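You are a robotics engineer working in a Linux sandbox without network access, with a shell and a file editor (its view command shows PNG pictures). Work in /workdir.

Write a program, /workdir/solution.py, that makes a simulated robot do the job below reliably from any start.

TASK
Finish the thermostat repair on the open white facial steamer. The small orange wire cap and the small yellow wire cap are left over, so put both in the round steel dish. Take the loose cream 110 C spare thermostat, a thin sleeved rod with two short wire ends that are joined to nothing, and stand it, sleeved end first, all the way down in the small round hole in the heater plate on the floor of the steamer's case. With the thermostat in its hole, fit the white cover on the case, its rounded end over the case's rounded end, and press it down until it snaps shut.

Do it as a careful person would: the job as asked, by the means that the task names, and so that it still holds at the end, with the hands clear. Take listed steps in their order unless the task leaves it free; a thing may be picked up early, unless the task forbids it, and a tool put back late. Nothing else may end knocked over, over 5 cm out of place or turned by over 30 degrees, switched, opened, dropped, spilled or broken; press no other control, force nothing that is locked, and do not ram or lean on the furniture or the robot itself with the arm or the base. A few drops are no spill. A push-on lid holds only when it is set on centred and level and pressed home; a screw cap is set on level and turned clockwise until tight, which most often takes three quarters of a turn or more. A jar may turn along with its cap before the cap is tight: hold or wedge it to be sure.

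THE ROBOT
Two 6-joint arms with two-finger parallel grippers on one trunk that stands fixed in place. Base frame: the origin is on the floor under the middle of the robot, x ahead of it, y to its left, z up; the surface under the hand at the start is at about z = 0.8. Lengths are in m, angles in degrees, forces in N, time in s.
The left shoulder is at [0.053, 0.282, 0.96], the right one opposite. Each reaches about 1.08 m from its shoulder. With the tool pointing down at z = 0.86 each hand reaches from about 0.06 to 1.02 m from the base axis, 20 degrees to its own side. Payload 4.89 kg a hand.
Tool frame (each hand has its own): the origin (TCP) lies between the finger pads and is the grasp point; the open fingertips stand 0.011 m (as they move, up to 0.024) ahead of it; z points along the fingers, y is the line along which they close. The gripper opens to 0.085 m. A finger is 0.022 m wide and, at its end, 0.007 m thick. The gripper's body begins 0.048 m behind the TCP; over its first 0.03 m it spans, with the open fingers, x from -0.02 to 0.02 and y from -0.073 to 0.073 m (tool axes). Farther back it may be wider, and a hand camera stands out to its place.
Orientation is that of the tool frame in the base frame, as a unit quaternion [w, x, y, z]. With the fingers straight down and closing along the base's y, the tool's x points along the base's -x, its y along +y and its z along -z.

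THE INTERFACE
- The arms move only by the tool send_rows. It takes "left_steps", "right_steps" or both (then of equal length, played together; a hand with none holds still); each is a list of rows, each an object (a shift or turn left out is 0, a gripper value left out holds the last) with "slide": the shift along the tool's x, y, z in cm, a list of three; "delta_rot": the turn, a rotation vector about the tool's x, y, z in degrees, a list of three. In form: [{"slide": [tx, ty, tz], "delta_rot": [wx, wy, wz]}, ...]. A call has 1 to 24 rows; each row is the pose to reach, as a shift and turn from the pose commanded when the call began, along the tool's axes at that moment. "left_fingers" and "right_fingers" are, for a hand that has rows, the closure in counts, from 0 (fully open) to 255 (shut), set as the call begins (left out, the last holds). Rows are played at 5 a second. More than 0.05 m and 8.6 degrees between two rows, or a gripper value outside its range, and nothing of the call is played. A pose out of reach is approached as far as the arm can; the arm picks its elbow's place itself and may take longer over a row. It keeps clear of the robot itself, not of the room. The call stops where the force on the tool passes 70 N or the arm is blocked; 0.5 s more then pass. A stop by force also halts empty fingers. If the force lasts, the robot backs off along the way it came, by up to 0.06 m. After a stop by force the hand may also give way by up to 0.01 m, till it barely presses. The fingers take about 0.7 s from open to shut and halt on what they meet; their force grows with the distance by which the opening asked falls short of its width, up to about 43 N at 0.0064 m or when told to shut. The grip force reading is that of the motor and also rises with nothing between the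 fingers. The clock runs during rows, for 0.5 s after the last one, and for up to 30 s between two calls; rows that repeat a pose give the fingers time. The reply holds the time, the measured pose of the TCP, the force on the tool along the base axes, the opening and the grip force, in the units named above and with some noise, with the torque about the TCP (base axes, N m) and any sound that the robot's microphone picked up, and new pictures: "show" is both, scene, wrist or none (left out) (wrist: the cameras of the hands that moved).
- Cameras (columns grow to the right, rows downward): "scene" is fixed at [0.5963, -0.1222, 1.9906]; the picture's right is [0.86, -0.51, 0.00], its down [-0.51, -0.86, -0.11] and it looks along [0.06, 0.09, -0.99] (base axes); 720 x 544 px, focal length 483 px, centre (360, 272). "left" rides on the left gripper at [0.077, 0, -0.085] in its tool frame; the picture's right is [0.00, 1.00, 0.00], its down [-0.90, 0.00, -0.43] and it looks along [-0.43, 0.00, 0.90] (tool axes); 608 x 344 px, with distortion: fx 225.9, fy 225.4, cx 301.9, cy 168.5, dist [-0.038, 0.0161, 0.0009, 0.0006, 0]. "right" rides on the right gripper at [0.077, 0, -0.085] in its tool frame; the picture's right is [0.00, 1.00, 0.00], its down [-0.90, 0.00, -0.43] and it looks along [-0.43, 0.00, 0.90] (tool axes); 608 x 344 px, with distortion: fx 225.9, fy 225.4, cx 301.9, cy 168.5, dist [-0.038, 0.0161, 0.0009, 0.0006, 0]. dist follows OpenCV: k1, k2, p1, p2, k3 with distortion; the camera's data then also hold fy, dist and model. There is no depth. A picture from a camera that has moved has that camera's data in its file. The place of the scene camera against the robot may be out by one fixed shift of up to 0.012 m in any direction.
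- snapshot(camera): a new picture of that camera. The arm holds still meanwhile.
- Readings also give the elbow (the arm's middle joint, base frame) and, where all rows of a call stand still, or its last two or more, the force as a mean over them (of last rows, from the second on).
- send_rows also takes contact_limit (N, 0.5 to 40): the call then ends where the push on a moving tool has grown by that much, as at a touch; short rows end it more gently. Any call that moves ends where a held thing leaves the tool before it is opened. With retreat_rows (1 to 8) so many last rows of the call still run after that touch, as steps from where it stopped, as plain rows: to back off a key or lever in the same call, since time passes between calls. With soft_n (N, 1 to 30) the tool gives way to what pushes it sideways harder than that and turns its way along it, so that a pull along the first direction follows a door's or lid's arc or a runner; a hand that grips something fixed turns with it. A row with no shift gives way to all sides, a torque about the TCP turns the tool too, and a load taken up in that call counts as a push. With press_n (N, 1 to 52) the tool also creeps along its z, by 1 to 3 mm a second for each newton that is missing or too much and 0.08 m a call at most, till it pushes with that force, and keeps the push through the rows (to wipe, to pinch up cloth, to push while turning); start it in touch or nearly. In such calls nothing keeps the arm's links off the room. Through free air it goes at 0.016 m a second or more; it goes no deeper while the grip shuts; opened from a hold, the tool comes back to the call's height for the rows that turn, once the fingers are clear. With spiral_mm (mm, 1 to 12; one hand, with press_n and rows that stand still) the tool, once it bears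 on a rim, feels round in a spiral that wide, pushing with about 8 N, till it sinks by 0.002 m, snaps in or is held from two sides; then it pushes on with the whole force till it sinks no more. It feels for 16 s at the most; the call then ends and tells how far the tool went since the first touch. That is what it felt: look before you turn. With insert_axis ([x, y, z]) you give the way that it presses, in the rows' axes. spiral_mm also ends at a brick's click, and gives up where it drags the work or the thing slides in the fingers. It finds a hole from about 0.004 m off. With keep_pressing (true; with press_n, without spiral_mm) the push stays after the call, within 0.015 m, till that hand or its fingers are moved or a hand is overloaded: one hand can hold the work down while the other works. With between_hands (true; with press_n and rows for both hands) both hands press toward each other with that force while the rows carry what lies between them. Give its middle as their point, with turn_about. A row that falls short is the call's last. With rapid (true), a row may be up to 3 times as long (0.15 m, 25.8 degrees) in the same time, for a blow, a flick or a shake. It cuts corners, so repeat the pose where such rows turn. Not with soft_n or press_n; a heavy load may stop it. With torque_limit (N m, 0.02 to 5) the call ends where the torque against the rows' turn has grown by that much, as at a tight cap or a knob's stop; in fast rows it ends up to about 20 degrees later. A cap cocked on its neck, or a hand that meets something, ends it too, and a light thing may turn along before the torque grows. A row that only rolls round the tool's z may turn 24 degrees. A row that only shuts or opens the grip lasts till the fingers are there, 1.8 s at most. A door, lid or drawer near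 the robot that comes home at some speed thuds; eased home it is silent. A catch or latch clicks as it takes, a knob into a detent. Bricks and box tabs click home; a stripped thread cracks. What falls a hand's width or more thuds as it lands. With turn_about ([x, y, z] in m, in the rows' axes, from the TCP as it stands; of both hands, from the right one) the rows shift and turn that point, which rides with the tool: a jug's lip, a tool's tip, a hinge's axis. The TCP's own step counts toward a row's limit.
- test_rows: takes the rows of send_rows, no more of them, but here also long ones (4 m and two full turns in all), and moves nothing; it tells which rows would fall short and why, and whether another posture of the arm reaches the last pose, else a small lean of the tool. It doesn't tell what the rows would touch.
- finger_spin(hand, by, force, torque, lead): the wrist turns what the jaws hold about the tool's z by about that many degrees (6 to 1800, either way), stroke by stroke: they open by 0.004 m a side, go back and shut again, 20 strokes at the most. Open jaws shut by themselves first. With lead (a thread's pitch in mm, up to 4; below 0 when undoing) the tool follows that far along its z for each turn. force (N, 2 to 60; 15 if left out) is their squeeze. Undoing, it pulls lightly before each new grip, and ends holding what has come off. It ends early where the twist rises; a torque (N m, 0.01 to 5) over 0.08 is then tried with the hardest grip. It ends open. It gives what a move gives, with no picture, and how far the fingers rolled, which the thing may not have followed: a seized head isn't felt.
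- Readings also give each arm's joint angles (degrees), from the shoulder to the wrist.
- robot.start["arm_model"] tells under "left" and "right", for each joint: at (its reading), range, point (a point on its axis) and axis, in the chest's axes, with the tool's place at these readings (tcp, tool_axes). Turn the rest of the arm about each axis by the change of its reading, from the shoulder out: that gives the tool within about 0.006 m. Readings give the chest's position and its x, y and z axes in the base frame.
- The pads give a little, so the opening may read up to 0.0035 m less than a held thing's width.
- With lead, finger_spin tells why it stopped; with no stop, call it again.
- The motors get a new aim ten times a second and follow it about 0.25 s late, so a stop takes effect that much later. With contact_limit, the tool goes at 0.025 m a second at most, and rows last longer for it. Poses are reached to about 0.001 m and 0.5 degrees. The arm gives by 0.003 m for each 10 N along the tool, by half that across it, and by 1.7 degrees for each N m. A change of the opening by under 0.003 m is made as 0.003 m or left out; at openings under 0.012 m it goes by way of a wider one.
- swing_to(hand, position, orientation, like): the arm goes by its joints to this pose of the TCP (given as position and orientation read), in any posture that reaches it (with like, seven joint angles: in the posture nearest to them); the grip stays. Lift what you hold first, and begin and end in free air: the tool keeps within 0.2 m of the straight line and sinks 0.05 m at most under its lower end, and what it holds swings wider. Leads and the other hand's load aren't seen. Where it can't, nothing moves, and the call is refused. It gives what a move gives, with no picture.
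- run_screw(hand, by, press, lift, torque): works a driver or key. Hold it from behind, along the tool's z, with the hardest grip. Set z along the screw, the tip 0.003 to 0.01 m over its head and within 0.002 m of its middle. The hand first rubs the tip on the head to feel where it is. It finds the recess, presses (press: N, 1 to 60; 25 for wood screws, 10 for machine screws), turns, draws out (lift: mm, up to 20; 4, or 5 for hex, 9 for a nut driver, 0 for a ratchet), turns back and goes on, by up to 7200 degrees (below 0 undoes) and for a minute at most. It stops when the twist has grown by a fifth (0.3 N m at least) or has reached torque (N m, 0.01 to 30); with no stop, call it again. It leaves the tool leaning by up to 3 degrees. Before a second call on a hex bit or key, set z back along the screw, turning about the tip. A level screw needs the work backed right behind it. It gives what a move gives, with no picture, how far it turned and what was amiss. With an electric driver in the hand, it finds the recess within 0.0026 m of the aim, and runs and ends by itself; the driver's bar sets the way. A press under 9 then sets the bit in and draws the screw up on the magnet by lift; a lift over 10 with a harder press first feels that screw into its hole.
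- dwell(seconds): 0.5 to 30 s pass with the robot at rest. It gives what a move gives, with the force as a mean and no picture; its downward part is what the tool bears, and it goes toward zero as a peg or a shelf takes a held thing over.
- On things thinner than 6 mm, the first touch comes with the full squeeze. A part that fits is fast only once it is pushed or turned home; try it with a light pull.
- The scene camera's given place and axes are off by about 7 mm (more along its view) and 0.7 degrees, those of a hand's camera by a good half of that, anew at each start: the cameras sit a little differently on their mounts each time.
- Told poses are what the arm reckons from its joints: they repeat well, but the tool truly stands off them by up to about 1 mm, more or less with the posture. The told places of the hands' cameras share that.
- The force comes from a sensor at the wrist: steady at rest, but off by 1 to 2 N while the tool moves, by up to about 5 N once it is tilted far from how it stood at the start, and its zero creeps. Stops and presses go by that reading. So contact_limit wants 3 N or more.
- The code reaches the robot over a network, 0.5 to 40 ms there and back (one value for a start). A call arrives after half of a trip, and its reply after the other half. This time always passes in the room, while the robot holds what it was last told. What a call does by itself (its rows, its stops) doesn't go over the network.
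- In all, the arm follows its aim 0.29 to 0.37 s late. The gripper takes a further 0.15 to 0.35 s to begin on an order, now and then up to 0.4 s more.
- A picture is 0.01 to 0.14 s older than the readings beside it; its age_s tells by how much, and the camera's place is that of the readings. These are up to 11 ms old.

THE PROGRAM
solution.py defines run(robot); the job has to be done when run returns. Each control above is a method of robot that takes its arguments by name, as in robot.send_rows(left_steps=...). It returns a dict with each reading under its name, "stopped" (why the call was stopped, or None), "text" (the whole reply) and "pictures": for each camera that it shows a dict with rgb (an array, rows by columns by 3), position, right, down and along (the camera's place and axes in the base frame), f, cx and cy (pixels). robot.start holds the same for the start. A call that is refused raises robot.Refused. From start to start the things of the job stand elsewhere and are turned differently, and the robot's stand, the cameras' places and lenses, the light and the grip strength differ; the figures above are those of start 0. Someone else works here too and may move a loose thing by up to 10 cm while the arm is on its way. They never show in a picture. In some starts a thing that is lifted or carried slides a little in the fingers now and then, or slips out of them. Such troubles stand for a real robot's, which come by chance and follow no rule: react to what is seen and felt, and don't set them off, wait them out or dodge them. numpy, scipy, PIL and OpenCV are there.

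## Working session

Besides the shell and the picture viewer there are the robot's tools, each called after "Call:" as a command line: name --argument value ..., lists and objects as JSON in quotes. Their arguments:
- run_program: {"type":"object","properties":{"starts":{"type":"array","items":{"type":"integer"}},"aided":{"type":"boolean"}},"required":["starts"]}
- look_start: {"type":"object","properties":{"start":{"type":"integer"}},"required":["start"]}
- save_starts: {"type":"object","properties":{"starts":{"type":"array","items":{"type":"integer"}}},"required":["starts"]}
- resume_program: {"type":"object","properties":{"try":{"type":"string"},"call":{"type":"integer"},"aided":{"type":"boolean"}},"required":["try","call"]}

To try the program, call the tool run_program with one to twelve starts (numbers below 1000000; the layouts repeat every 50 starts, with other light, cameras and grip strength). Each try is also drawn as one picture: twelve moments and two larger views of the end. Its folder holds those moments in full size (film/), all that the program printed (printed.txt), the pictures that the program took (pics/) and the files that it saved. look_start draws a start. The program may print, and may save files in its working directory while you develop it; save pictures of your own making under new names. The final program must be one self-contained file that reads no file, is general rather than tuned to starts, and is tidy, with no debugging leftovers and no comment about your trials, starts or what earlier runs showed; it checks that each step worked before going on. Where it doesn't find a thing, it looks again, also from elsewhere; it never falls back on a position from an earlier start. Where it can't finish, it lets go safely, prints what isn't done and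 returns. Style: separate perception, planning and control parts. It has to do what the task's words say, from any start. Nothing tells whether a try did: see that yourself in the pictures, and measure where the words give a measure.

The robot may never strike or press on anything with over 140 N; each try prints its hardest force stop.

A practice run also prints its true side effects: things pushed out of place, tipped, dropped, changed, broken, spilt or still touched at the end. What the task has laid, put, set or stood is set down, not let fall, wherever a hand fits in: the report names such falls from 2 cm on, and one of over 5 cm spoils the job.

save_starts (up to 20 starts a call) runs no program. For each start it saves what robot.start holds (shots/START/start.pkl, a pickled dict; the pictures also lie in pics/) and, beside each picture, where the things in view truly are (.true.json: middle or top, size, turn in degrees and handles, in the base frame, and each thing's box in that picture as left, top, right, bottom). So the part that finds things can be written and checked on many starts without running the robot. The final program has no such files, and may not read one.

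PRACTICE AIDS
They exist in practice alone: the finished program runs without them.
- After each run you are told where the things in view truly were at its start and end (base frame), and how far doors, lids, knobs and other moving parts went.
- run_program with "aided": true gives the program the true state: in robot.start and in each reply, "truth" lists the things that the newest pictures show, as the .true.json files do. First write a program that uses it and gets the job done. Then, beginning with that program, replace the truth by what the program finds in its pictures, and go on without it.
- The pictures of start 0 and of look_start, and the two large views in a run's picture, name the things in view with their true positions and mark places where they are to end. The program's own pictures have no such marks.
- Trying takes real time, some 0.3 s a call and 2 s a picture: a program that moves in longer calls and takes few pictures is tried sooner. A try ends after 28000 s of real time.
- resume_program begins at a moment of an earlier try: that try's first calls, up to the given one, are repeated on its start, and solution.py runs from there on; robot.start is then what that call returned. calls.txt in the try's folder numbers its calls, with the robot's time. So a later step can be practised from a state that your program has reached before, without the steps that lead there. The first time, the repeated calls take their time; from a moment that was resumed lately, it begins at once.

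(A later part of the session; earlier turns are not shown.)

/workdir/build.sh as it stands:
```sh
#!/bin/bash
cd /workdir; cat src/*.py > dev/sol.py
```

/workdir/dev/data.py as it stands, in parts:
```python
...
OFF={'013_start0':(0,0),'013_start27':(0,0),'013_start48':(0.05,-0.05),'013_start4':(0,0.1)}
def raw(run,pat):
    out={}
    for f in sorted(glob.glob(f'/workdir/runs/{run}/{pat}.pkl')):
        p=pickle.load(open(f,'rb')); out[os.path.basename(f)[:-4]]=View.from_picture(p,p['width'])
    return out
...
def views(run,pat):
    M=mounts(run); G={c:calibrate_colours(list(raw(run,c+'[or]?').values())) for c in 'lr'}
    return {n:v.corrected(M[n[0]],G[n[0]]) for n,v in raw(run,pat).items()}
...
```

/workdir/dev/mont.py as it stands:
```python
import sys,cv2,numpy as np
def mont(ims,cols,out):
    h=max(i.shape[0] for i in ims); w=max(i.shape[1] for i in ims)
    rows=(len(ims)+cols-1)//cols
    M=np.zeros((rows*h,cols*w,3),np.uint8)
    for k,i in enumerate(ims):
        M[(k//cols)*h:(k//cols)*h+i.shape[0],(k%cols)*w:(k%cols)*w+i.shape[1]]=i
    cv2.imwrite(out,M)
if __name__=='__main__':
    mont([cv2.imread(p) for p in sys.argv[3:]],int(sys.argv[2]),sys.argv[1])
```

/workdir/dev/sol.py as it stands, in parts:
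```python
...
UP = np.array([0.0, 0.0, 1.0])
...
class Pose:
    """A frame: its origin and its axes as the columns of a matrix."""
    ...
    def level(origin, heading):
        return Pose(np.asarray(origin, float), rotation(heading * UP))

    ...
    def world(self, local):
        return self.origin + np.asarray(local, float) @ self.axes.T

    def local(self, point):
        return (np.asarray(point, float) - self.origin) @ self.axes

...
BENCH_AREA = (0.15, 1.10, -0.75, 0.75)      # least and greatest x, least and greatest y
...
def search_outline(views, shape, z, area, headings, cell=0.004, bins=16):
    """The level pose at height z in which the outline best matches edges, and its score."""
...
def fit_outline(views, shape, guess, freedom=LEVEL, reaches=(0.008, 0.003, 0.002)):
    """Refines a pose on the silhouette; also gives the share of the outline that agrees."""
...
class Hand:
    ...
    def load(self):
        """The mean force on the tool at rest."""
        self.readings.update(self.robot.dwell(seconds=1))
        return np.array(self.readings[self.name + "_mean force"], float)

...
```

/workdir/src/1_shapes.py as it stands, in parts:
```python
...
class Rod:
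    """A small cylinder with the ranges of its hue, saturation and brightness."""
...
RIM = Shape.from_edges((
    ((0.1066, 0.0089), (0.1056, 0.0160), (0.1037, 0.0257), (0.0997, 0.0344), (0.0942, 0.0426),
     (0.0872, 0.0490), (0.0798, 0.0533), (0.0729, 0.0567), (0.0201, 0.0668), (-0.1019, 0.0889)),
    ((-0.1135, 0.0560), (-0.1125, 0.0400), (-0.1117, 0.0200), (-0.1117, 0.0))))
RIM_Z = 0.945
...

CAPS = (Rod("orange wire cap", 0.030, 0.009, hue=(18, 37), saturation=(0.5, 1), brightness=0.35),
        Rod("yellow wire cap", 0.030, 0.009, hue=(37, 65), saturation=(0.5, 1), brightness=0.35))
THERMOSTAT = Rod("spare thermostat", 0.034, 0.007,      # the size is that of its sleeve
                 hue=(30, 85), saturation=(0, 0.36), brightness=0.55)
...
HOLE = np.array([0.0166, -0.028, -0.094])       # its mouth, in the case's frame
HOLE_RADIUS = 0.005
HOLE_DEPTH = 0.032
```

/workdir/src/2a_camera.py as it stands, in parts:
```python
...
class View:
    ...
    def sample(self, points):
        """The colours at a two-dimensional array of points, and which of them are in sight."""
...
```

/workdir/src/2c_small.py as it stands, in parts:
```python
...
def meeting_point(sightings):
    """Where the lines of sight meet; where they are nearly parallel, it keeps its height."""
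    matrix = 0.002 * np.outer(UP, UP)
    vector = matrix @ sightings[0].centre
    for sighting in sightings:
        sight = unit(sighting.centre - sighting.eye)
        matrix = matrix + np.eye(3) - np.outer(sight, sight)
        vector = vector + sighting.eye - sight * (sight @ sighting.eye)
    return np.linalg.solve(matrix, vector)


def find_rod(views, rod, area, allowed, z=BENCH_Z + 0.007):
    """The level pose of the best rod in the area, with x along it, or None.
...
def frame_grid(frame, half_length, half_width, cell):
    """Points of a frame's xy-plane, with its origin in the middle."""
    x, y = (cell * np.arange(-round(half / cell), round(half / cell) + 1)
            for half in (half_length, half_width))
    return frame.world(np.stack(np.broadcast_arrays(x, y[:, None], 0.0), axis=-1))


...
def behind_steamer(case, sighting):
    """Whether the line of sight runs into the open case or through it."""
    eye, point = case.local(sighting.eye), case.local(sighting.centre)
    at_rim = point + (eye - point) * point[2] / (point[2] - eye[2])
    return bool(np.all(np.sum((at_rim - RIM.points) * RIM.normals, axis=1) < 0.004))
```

```bash
cd /workdir && python3 - <<'E'
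import json,pickle,numpy as np
np.set_printoptions(precision=3,suppress=True,linewidth=200)
for s in range(50):
    d={}
    for c in ('scene','left','right'):
        j=json.load(open(f'shots/{s}/pics/000_{c}.true.json'))
        j=j if isinstance(j,list) else j.get('things',j)
        for t in j: d.setdefault(t['name'],[]).append(t) if c=='scene' or t['name'] not in d else None
    def g(n,i=0):
        if n not in d or i>=len(d[n]): return '-'
        t=d[n][i]; return f"{t['centre'][0]:.3f},{t['centre'][1]:.3f},{t.get('turn',t.get('yaw',0))}"
    st=pickle.load(open(f'shots/{s}/start.pkl','rb'))
    print(s,g('facial steamer'),'|',g('steel parts dish'),'|',g('spare thermostat'),'|',g('wire cap'),'|',g('wire cap',1),'|',np.array(st['left_position']),np.array(st['right_position']))
print(list(d))
E
```

```text
0 0.645,-0.008,-90.0 | 0.394,0.026,-82.0 | 0.401,-0.150,90.0 | 0.894,0.316,96.0 | 0.902,0.277,79.0 | [0.495 0.264 1.077] [ 0.52  -0.208  1.111]
1 0.645,-0.008,-90.0 | 0.292,0.234,-7.0 | 0.401,-0.150,90.0 | 0.894,0.316,96.0 | 0.902,0.277,79.0 | [0.383 0.629 1.117] [ 0.524 -0.2    1.105]
2 0.645,-0.008,-90.0 | 0.349,0.051,96.0 | 0.401,-0.150,90.0 | 0.894,0.316,96.0 | 0.902,0.277,79.0 | [0.532 0.175 1.154] [ 0.653 -0.264  1.093]
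3 0.645,-0.058,-90.0 | 0.261,0.147,4.0 | 0.401,-0.200,90.0 | 0.894,0.266,96.0 | 0.902,0.227,79.0 | [0.533 0.173 1.16 ] [ 0.499 -0.255  1.125]
4 0.645,0.092,-90.0 | 0.341,0.130,152.0 | 0.401,-0.050,90.0 | 0.894,0.416,96.0 | 0.902,0.377,79.0 | [0.519 0.323 1.109] [ 0.469 -0.071  1.179]
5 0.645,0.042,-90.0 | 0.289,0.328,-160.0 | 0.401,-0.100,90.0 | 0.894,0.366,96.0 | 0.902,0.327,79.0 | [0.637 0.366 1.088] [ 0.546 -0.128  1.087]
6 0.645,-0.007,-90.0 | 0.343,0.065,101.0 | 0.401,-0.150,90.0 | 0.894,0.317,96.0 | 0.902,0.277,79.0 | [0.506 0.241 1.154] [ 0.53  -0.183  1.139]
7 0.645,-0.007,-90.0 | 0.294,0.169,167.0 | 0.401,-0.150,90.0 | 0.894,0.317,96.0 | 0.902,0.277,79.0 | [0.582 0.247 1.104] [ 0.535 -0.169  1.16 ]
8 0.645,-0.007,-90.0 | 0.297,0.054,-36.0 | 0.401,-0.150,90.0 | 0.894,0.317,96.0 | 0.902,0.277,79.0 | [0.539 0.302 1.134] [ 0.532 -0.176  1.088]
9 0.645,-0.008,-90.0 | 0.322,0.059,137.0 | 0.401,-0.150,90.0 | 0.894,0.316,96.0 | 0.902,0.277,79.0 | [0.522 0.204 1.127] [ 0.58  -0.208  1.111]
10 0.645,-0.008,-90.0 | 0.336,0.283,-67.0 | 0.401,-0.150,90.0 | 0.894,0.316,96.0 | 0.902,0.277,79.0 | [0.636 0.34  1.08 ] [ 0.537 -0.161  1.101]
11 0.695,-0.058,-90.0 | 0.377,-0.012,23.0 | 0.451,-0.200,90.0 | 0.944,0.266,96.0 | 0.952,0.227,79.0 | [0.461 0.114 1.18 ] [ 0.522 -0.204  1.114]
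12 0.645,0.042,-90.0 | 0.341,0.254,-75.0 | 0.401,-0.100,90.0 | 0.894,0.366,96.0 | 0.902,0.327,79.0 | [0.499 0.351 1.127] [ 0.55  -0.111  1.076]
13 0.645,-0.007,-90.0 | 0.316,0.144,97.0 | 0.401,-0.150,90.0 | 0.894,0.317,96.0 | 0.902,0.277,79.0 | [0.677 0.329 1.087] [ 0.531 -0.179  1.175]
14 0.645,0.042,-90.0 | 0.289,0.325,146.0 | 0.401,-0.100,90.0 | 0.894,0.366,96.0 | 0.902,0.327,79.0 | [0.549 0.347 1.13 ] [ 0.55  -0.106  1.105]
15 0.645,-0.008,-90.0 | 0.300,0.078,-130.0 | 0.401,-0.150,90.0 | 0.894,0.316,96.0 | 0.902,0.277,79.0 | [0.393 0.619 1.108] [ 0.565 -0.191  1.144]
16 0.695,-0.058,-90.0 | 0.319,0.163,68.0 | 0.451,-0.200,90.0 | 0.944,0.266,96.0 | 0.952,0.227,79.0 | [0.408 0.602 1.087] [ 0.567 -0.3    1.098]
17 0.645,-0.008,-90.0 | 0.291,0.182,15.0 | 0.401,-0.150,90.0 | 0.894,0.316,96.0 | 0.902,0.277,79.0 | [0.565 0.269 1.182] [ 0.523 -0.203  1.105]
18 0.645,0.042,-90.0 | 0.316,0.167,-135.0 | 0.401,-0.100,90.0 | 0.894,0.366,96.0 | 0.902,0.327,79.0 | [0.586 0.352 1.082] [ 0.544 -0.138  1.123]
19 0.645,-0.058,-90.0 | 0.341,0.065,90.0 | 0.401,-0.200,90.0 | 0.894,0.266,96.0 | 0.902,0.227,79.0 | [0.535 0.17  1.127] [ 0.584 -0.307  1.165]
20 0.645,-0.007,-90.0 | 0.329,0.144,-31.0 | 0.401,-0.150,90.0 | 0.894,0.317,96.0 | 0.902,0.277,79.0 | [0.502 0.25  1.107] [ 0.53  -0.182  1.173]
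21 0.645,-0.007,-90.0 | 0.323,0.255,-92.0 | 0.401,-0.150,90.0 | 0.894,0.317,96.0 | 0.902,0.277,79.0 | [0.646 0.268 1.097] [ 0.534 -0.171  1.08 ]
22 0.645,0.042,-90.0 | 0.284,0.264,-80.0 | 0.401,-0.100,90.0 | 0.894,0.366,96.0 | 0.902,0.327,79.0 | [0.498 0.257 1.149] [ 0.571 -0.187  1.103]
23 0.645,-0.008,-90.0 | 0.353,0.061,-32.0 | 0.401,-0.150,90.0 | 0.894,0.316,96.0 | 0.902,0.277,79.0 | [0.495 0.264 1.15 ] [ 0.504 -0.245  1.102]
24 0.645,-0.008,-90.0 | 0.303,0.131,118.0 | 0.401,-0.150,90.0 | 0.894,0.316,96.0 | 0.902,0.277,79.0 | [0.637 0.318 1.125] [ 0.519 -0.211  1.096]
25 0.645,-0.058,-90.0 | 0.271,0.145,-69.0 | 0.401,-0.200,90.0 | 0.894,0.266,96.0 | 0.902,0.227,79.0 | [0.515 0.22  1.156] [ 0.602 -0.337  1.158]
26 0.645,-0.058,-90.0 | 0.270,0.225,-167.0 | 0.401,-0.200,90.0 | 0.894,0.266,96.0 | 0.902,0.227,79.0 | [0.547 0.273 1.078] [ 0.524 -0.199  1.117]
27 0.645,-0.008,-90.0 | 0.313,0.083,131.0 | 0.401,-0.150,90.0 | 0.894,0.316,96.0 | 0.902,0.277,79.0 | [0.532 0.177 1.106] [ 0.517 -0.216  1.102]
28 0.645,-0.058,-90.0 | 0.319,0.129,15.0 | 0.401,-0.200,90.0 | 0.894,0.266,96.0 | 0.902,0.227,79.0 | [0.405 0.6   1.088] [ 0.504 -0.245  1.129]
29 0.645,0.042,-90.0 | 0.370,0.113,-165.0 | 0.401,-0.100,90.0 | 0.894,0.366,96.0 | 0.902,0.327,79.0 | [0.514 0.224 1.131] [ 0.463 -0.106  1.157]
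30 0.645,-0.008,-90.0 | 0.333,0.077,-63.0 | 0.401,-0.150,90.0 | 0.894,0.316,96.0 | 0.902,0.277,79.0 | [0.634 0.207 1.087] [ 0.514 -0.223  1.104]
31 0.645,-0.058,-90.0 | 0.310,0.146,60.0 | 0.401,-0.200,90.0 | 0.894,0.266,96.0 | 0.902,0.227,79.0 | [0.597 0.254 1.143] [ 0.547 -0.311  1.168]
32 0.645,-0.008,-90.0 | 0.302,0.117,121.0 | 0.401,-0.150,90.0 | 0.894,0.316,96.0 | 0.902,0.277,79.0 | [0.63  0.298 1.082] [ 0.52  -0.208  1.131]
33 0.645,-0.008,-90.0 | 0.310,0.212,169.0 | 0.401,-0.150,90.0 | 0.894,0.316,96.0 | 0.902,0.277,79.0 | [0.656 0.387 1.094] [ 0.503 -0.248  1.132]
34 0.645,-0.058,-90.0 | 0.298,0.208,49.0 | 0.401,-0.200,90.0 | 0.894,0.266,96.0 | 0.902,0.227,79.0 | [0.529 0.183 1.175] [ 0.539 -0.306  1.112]
35 0.645,-0.008,-90.0 | 0.286,0.072,-17.0 | 0.401,-0.150,90.0 | 0.894,0.316,96.0 | 0.902,0.277,79.0 | [0.512 0.227 1.18 ] [ 0.512 -0.229  1.175]
36 0.645,-0.008,-90.0 | 0.278,0.289,9.0 | 0.401,-0.150,90.0 | 0.894,0.316,96.0 | 0.902,0.277,79.0 | [0.654 0.256 1.084] [ 0.512 -0.228  1.084]
37 0.695,-0.007,-90.0 | 0.414,0.083,-3.0 | 0.451,-0.150,90.0 | 0.944,0.317,96.0 | 0.952,0.277,79.0 | [0.529 0.186 1.178] [ 0.528 -0.191  1.132]
38 0.645,0.042,-90.0 | 0.279,0.339,-61.0 | 0.401,-0.100,90.0 | 0.894,0.366,96.0 | 0.902,0.327,79.0 | [0.505 0.244 1.181] [ 0.598 -0.222  1.119]
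39 0.645,-0.007,-90.0 | 0.289,0.135,-106.0 | 0.401,-0.150,90.0 | 0.894,0.317,96.0 | 0.902,0.277,79.0 | [0.526 0.193 1.182] [ 0.53  -0.182  1.146]
40 0.645,-0.008,-90.0 | 0.313,0.200,5.0 | 0.401,-0.150,90.0 | 0.894,0.316,96.0 | 0.902,0.277,79.0 | [0.569 0.228 1.124] [ 0.513 -0.226  1.126]
41 0.645,-0.058,-90.0 | 0.277,0.049,65.0 | 0.401,-0.200,90.0 | 0.894,0.266,96.0 | 0.902,0.227,79.0 | [0.542 0.144 1.105] [ 0.566 -0.272  1.133]
42 0.645,-0.008,-90.0 | 0.289,0.121,-155.0 | 0.401,-0.150,90.0 | 0.894,0.316,96.0 | 0.902,0.277,79.0 | [0.511 0.232 1.157] [ 0.625 -0.184  1.078]
43 0.645,-0.007,-90.0 | 0.354,0.216,53.0 | 0.401,-0.150,90.0 | 0.894,0.317,96.0 | 0.902,0.277,79.0 | [0.381 0.629 1.083] [ 0.54  -0.15   1.123]
44 0.645,-0.007,-90.0 | 0.381,0.177,96.0 | 0.401,-0.150,90.0 | 0.894,0.317,96.0 | 0.902,0.277,79.0 | [0.519 0.303 1.168] [ 0.528 -0.188  1.083]
45 0.645,-0.057,-90.0 | 0.320,0.164,-161.0 | 0.401,-0.200,90.0 | 0.894,0.267,96.0 | 0.902,0.227,79.0 | [0.533 0.171 1.133] [ 0.492 -0.268  1.175]
46 0.645,-0.008,-90.0 | 0.282,0.301,3.0 | 0.401,-0.150,90.0 | 0.894,0.316,96.0 | 0.902,0.277,79.0 | [0.482 0.287 1.171] [ 0.68  -0.302  1.078]
47 0.645,-0.008,-90.0 | 0.284,0.253,-106.0 | 0.401,-0.150,90.0 | 0.894,0.316,96.0 | 0.902,0.277,79.0 | [0.507 0.239 1.162] [ 0.509 -0.236  1.184]
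48 0.695,-0.058,-90.0 | 0.424,0.230,89.0 | 0.451,-0.200,90.0 | 0.944,0.266,96.0 | 0.952,0.227,79.0 | [0.536 0.164 1.182] [ 0.596 -0.331  1.168]
49 0.645,-0.058,-90.0 | 0.329,0.057,-97.0 | 0.401,-0.200,90.0 | 0.894,0.266,96.0 | 0.902,0.227,79.0 | [0.587 0.238 1.133] [ 0.609 -0.27   1.115]
['wire cap', 'steel parts dish', 'spare thermostat', 'heater hole', 'facial steamer', 'steam nozzle', 'arm set screw', 'heat knob', 'red wire splice', 'white switch lead', 'insulating tape', 'wired thermostat', 'white lamp lead', 'thermostat lead', 'insulation offcut']
```

```bash
cd /workdir && python3 - <<'E'
import pickle,numpy as np
s=pickle.load(open('shots/0/start.pkl','rb'))
print(s['arm_model']['right'])
E
cat dev/e9.py; cat dev/stub.py | head -30; cat runs/012_start0/printed.txt | cut -c1-260 | head -40
```

```text
{'at': [9.34, -0.28, 0.0, 94.98, 94.73, 89.92, 9.37], 'range': [[-170.0, 170.0], [-95.0, 112.0], [0.0, 0.0], [2.0, 164.0], [-66.0, 273.0], [-170.0, 170.0], [-175.0, 175.0]], 'point': [[0.06, -0.42, 0.0], [0.0376, -0.2838, 0.0], [0.0376, -0.2838, 0.0], [0.0568, -0.4134, 0.425], [0.4423, -0.35, 0.3928], [0.4217, -0.2247, 0.3928], [0.5204, -0.2083, 0.2929]], 'axis': [[0.0, 0.0, 1.0], [-0.1623, 0.9867, 0.0], [0.0, 0.0, 0.0], [-0.1623, 0.9867, 0.0], [0.1623, -0.9867, 0.0], [-0.9867, -0.1623, -0.0004], [0.0002, 0.0015, -1.0]], 'slides': [False, False, False, False, False, False, False], 'tcp': [0.5204, -0.2081, 0.1508], 'tool_axes': [[-1.0, 0.0005, -0.0002], [0.0005, 1.0, 0.0015], [0.0002, 0.0015, -1.0]]}
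def run(robot):
    b=B(robot); h='right'
    aim=list(b.pose(h))
    def go(p,R,hold=0,tag=''):
        p0,R0=aim; d=R0.T@(np.asarray(p)-p0); w=Rot.from_matrix(R0.T@R).as_rotvec(degrees=True)
        n=int(max(1,np.ceil(np.linalg.norm(d)/0.04),np.ceil(np.linalg.norm(w)/7)))
        rows=[{'slide':(d*100*k/n).tolist(),'delta_rot':(w*k/n).tolist()} for k in range(1,n+1)]
        rep=b.up(robot.send_rows(right_steps=rows+[rows[-1]]*hold)); aim[:]=[np.asarray(p,float),R]
        q,Q=b.pose(h); print(tag,'err mm',((q-aim[0])*1e3).round(2),'deg',Rot.from_matrix(Q@R.T).as_rotvec(degrees=True).round(2),rep['stopped'])
    b.move('left',[0.4,0.5,1.1],T(0))
    P=np.array([0.645,0.1125,1.03])
    go(P,T(-90),tag='big')
    for i in range(3): go(P,T(-90),tag='same')
    for i in range(3):
        go(P+[0.05,-0.1,0.03],T(-70),tag='away'); go(P,T(-90),tag='back'); go(P,T(-90),hold=2,tag='same')
    for i in range(1,7): go(P+[0.0003*i,0,0],T(-90+0.1*i),tag='creep')
    for i in range(1,5): go(P+[0,0,-0.005*i],T(-90),hold=1,tag='down')
    for i in range(6):
        q,Q=b.pose(h); e=P-q; E=T(-90)@Q.T
        go(aim[0]+e,E@aim[1],hold=1,tag='fix'); q,Q=b.pose(h); print('     abs',((q-P)*1e3).round(2),Rot.from_matrix(Q@T(-90).T).as_rotvec(degrees=True).round(2))
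    for i in range(3):
        b.up(robot.dwell(seconds=1)); q,Q=b.pose(h); print('     dwell',((q-P)*1e3).round(2),Rot.from_matrix(Q@T(-90).T).as_rotvec(degrees=True).round(2))
    print(b.last['text']); print(robot.start['arm_model']['right'])
import pickle
class View:
    n=0
    @staticmethod
    def from_picture(p,w):
        v=View(); v.p=dict(p); return v
    def remounted(s,m): return s
def save(hand,name):
    v=hand.look(); p=v.p; p['truth']=hand.readings.get('truth'); p['tool']=(hand.pose.origin,hand.pose.axes); p['aim']=(hand.aim.origin,hand.aim.axes); p['width']=hand.opening
    pickle.dump(p,open(name+'.pkl','wb'))
big err mm [ 0.1  0.1 -0.4] deg [-0.08  0.24 -0.16] None
same err mm [ 0.2  0.  -0.5] deg [ 0.08 -0.08 -0.16] None
same err mm [ 0.2  0.  -0.4] deg [ 0.08 -0.08 -0.16] None
same err mm [ 0.2  0.  -0.4] deg [ 0.08 -0.08 -0.16] None
away err mm [0.3 0.1 0.5] deg [ 0.41 -0.01  0.11] None
back err mm [ 0.3 -0.2  0. ] deg [-0.    0.16 -0.16] None
same err mm [ 0.7 -0.2  0.3] deg [-0.    0.16 -0.16] None
away err mm [ 0.1 -0.4  0.1] deg [ 0.25 -0.04 -0.05] None
back err mm [-0.3  0.4  0.2] deg [0.   0.   0.08] None
same err mm [0.2 0.  0.3] deg [-0.16 -0.    0.08] None
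away err mm [ 0.5 -0.6  0.3] deg [ 0.28 -0.2   0.11] None
back err mm [-0.8  0.3 -0.6] deg [-0.24 -0.08 -0.16] None
same err mm [-0.4 -0.1 -0.3] deg [ 0.  0. -0.] None
creep err mm [-0.7 -0.1 -0.4] deg [ 0.   0.  -0.1] None
creep err mm [ 0.5  0.2 -0.3] deg [ 0.   0.  -0.2] None
creep err mm [ 0.1  0.2 -0.1] deg [ 0.   0.  -0.3] None
creep err mm [-0.2  0.3 -0.1] deg [0.   0.   0.25] None
creep err mm [-0.5  0.2 -0.1] deg [ 0.    0.   -0.01] None
creep err mm [ 0.3 -0.3 -0.2] deg [ 0.    0.   -0.11] None
down err mm [-0.3 -0.5  0.5] deg [-0.08 -0.08 -0.  ] None
down err mm [-0.1 -0.1  0.2] deg [ 0.  0. -0.] None
down err mm [-0.4 -0.3 -0.1] deg [ 0.  0. -0.] None
down err mm [-0.2  0.  -0.4] deg [ 0.  0. -0.] None
fix err mm [-0.4 -0.3 -0.1] deg [ 0.  0. -0.] None
     abs [-0.2 -0.3  0.3] [ 0.  0. -0.]
fix err mm [-0.2  0.6  0. ] deg [ 0.  0. -0.] None
     abs [0.2 0.9 0.1] [ 0.  0. -0.]
fix err mm [ 0.5 -0.   0.3] deg [ 0.  0. -0.] None
     abs [ 0.7 -0.6  0.3] [ 0.  0. -0.]
fix err mm [ 0.3 -0.2 -0.5] deg [ 0.  0. -0.] None
     abs [-0.2 -0.2 -0.8] [ 0.  0. -0.]
fix err mm [ 0.2 -0.4 -0.2] deg [ 0.  0. -0.] None
     abs [-0.1 -0.2  0.3] [ 0.  0. -0.]
fix err mm [ 0.1 -0.6  0.1] deg [ 0.  0. -0.] None
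     abs [-0.1 -0.2  0.3] [ 0.  0. -0.]
     dwell [-0.1 -0.2  0.3] [ 0.  0. -0.]
     dwell [-0.1 -0.2  0.3] [ 0.  0. -0.]
     dwell [-0.1 -0.2  0.3] [ 0.  0. -0.]
clock: 38.8
left_position: [0.3994, 0.4999, 1.1]
```

```bash
cd /workdir && python3 - <<'E'
import re
s=open('src/1_shapes.py').read()
a=s.index('CAPS = ('); b=s.index('THERMOSTAT = Rod')
s=s[:a]+'''CAP = Rod("wire cap", 0.030, 0.009,                     # orange or yellow
          hue=(18, 65), saturation=(0.5, 1), brightness=0.35)
'''+s[b:]
s+='''# Boxes round the case with its controls and round the nozzle, in the case's frame.
STEAMER = np.array([[[-0.115, -0.115, -0.2], [0.112, 0.115, 0.0]],
                    [[-0.350, -0.035, -0.2], [-0.110, 0.035, -0.02]]])

'''
open('src/1_shapes.py','w').write(s.replace('HOLE_DEPTH = 0.032\n\n','HOLE_DEPTH = 0.032\n\n'))
s=open('src/2c_small.py').read()
s=s.replace('matrix = 0.002 * np.outer(UP, UP)','matrix = 0.03 * np.outer(UP, UP)')
open('src/2c_small.py','w').write(s)
E
./build.sh; cat > dev/t_hole.py <<'E'
import sys; sys.path.insert(0,'/workdir/dev')
from data import *
def fh(views,case,q):
    cell = 0.00025
    disc = frame_grid(Pose.level(np.zeros(3), 0), HOLE_RADIUS + 0.003, HOLE_RADIUS + 0.003, cell)
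    template = np.float32(np.linalg.norm(disc, axis=2) > HOLE_RADIUS)
    grid = frame_grid(Pose(case.world(HOLE), case.axes), 0.014, 0.014, cell)
    images = [np.log(colours.mean(axis=2) + 10) for colours, seen in (view.sample(grid) for view in views) if seen.all()]
    R=[cv2.minMaxLoc(cv2.matchTemplate(np.float32(i), template, cv2.TM_CCOEFF_NORMED)) for i in images]
    o=len(template)//2
    return [(round(r[1],2),((case.local(grid[r[3][1]+o,r[3][0]+o])-HOLE)[:2]*1e3).round(1).tolist()) for r in R]
for run in OFF:
    o=np.r_[OFF[run],0]; case=Pose.level(o+[0.645,-0.0066,0.945],90); V=views(run,'[lr]??')
    for h in 'lr':
        H={n:v for n,v in V.items() if n[0]==h and n[1] in 'rh'}; c,_=fit_outline(list(H.values()),RIM,case)
        print(run,h,sorted([(*r,n) for n,v in H.items() for r in fh([v],c,0)],reverse=True)[:6])
        for sub in (['h0'],['h0','h1','h2']):
            c2,q=fit_outline([H[h+n] for n in sub if h+n in H],RIM,case); print('     ',sub,(c.local(c2.origin)*1e3).round(2),round(c2.heading-c.heading,2),round(q,2))
        O=[v for n,v in raw(run,h+'o?').items()]; p,q=search_outline(O,RIM,RIM_Z,BENCH_AREA,range(0,360,4)); print('   ov',p.origin-o,p.heading,round(q,2))
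    W=[v for n,v in V.items() if n[1] in 'or']; ok=lambda s:not behind_steamer(case,s)
    f=find_rod(W,CAP,BENCH_AREA,ok); g=find_rod(W,CAP,BENCH_AREA,lambda s:ok(s) and np.linalg.norm(s.centre-f.origin)>0.02)
    k=find_rod(W,CAP,BENCH_AREA,lambda s:ok(s) and np.linalg.norm(s.centre-f.origin)>0.02 and np.linalg.norm(s.centre-g.origin)>0.02)
    print('  caps',f.origin-o,g.origin-o,k and k.origin-o)
E
python3 dev/t_hole.py
```

```text
013_start0 l [(0.85, [-1.5, -0.3], 'lr6'), (0.84, [0.3, 0.3], 'lh1'), (0.82, [-0.3, 0.7], 'lr3'), (0.79, [-0.5, -1.7], 'lr8'), (0.78, [0.5, -0.0], 'lr1'), (0.78, [0.5, -0.5], 'lr0')]
      ['h0'] [0.03 0.03 0.01] 0.02 0.93
      ['h0', 'h1', 'h2'] [ 0.05 -0.09  0.01] 0.01 0.96
   ov [ 0.638 -0.01   0.945] 88.0 0.38
013_start0 r [(0.89, [0.0, -0.0], 'rh2'), (0.88, [0.0, -0.7], 'rr1'), (0.87, [0.5, 0.2], 'rr6'), (0.84, [0.5, -0.5], 'rr8'), (0.82, [0.8, 0.2], 'rr7'), (0.8, [-0.5, -2.3], 'rr0')]
      ['h0'] [ 0.24 -0.06 -0.  ] -0.05 0.94
      ['h0', 'h1', 'h2'] [ 0.03 -0.15 -0.  ] 0.03 0.94
   ov [0.65  0.006 0.945] 88.0 0.43
  caps [0.9007 0.2765 0.8091] [0.8929 0.3161 0.8094] None
013_start27 l [(0.88, [0.3, 0.2], 'lh1'), (0.86, [-1.2, -0.5], 'lr6'), (0.85, [0.8, -0.8], 'lr0'), (0.81, [-0.7, -2.2], 'lr8'), (0.77, [-0.5, -0.0], 'lr3'), (0.73, [-0.2, 0.5], 'lr5')]
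      ['h0'] [-0.07  0.12  0.  ] 0.1 0.98
      ['h0', 'h1', 'h2'] [-0.07 -0.04  0.  ] 0.0 0.95
   ov [ 0.646 -0.006  0.945] 92.0 0.38
013_start27 r [(0.88, [-0.3, -1.0], 'rr1'), (0.87, [-0.0, -0.3], 'rh2'), (0.86, [0.2, -0.0], 'rr6'), (0.83, [0.7, 0.0], 'rr7'), (0.83, [0.5, -0.5], 'rr8'), (0.82, [-0.3, -2.0], 'rr0')]
      ['h0'] [ 0.1  -0.17 -0.  ] -0.06 0.98
      ['h0', 'h1', 'h2'] [ 0.03 -0.13 -0.  ] -0.0 0.96
   ov [0.642 0.002 0.945] 88.0 0.4
  caps [0.9025 0.2771 0.809 ] [0.8944 0.3166 0.8092] None
013_start48 l [(0.82, [0.8, -0.5], 'lr0'), (0.82, [0.0, -0.3], 'lh1'), (0.82, [-0.5, -0.8], 'lr3'), (0.79, [0.0, -1.5], 'lr8'), (0.72, [0.3, -0.0], 'lr5'), (0.55, [-1.7, -2.8], 'lr7')]
      ['h0'] [ 0.14  0.12 -0.01] -0.09 0.98
      ['h0', 'h1', 'h2'] [-0.03  0.05 -0.01] 0.03 0.96
   ov [ 0.644 -0.008  0.945] 92.0 0.33
013_start48 r [(0.85, [0.3, 0.2], 'rh2'), (0.84, [0.8, -0.2], 'rr6'), (0.83, [-0.7, -1.0], 'rr1'), (0.82, [0.5, -0.2], 'rr8'), (0.8, [0.5, 0.2], 'rr7'), (0.79, [-0.5, -1.5], 'rr0')]
      ['h0'] [0.36 0.06 0.01] -0.01 0.94
      ['h0', 'h1', 'h2'] [0.21 0.01 0.01] 0.0 0.9
   ov [0.64  0.    0.945] 88.0 0.44
  caps [0.9004 0.2744 0.8111] [0.8928 0.314  0.8117] None
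013_start4 l [(0.87, [0.0, 0.2], 'lh1'), (0.86, [-1.5, -0.5], 'lr6'), (0.85, [0.5, -0.5], 'lr1'), (0.84, [0.8, -0.3], 'lr0'), (0.84, [-0.5, -1.3], 'lr8'), (0.71, [-0.5, 0.5], 'lr3')]
      ['h0'] [0.2  0.14 0.01] -0.0 0.92
      ['h0', 'h1', 'h2'] [ 0.08 -0.08  0.01] 0.02 0.91
   ov [ 0.646 -0.01   0.945] 88.0 0.52
013_start4 r [(0.89, [0.5, -0.3], 'rh2'), (0.88, [-0.3, -1.5], 'rr1'), (0.82, [0.8, -1.0], 'rr8'), (0.81, [0.3, -2.8], 'rr0'), (0.78, [1.0, -0.5], 'rr7'), (0.36, [4.0, -3.8], 'rh0')]
      ['h0'] [ 0.09  0.13 -0.  ] 0.04 0.92
      ['h0', 'h1', 'h2'] [ 0.03 -0.06 -0.  ] 0.02 0.95
   ov [ 0.734 -0.43   0.945] 100.0 0.33
  caps [0.9011 0.2762 0.8099] [0.8937 0.3162 0.8099] None
```

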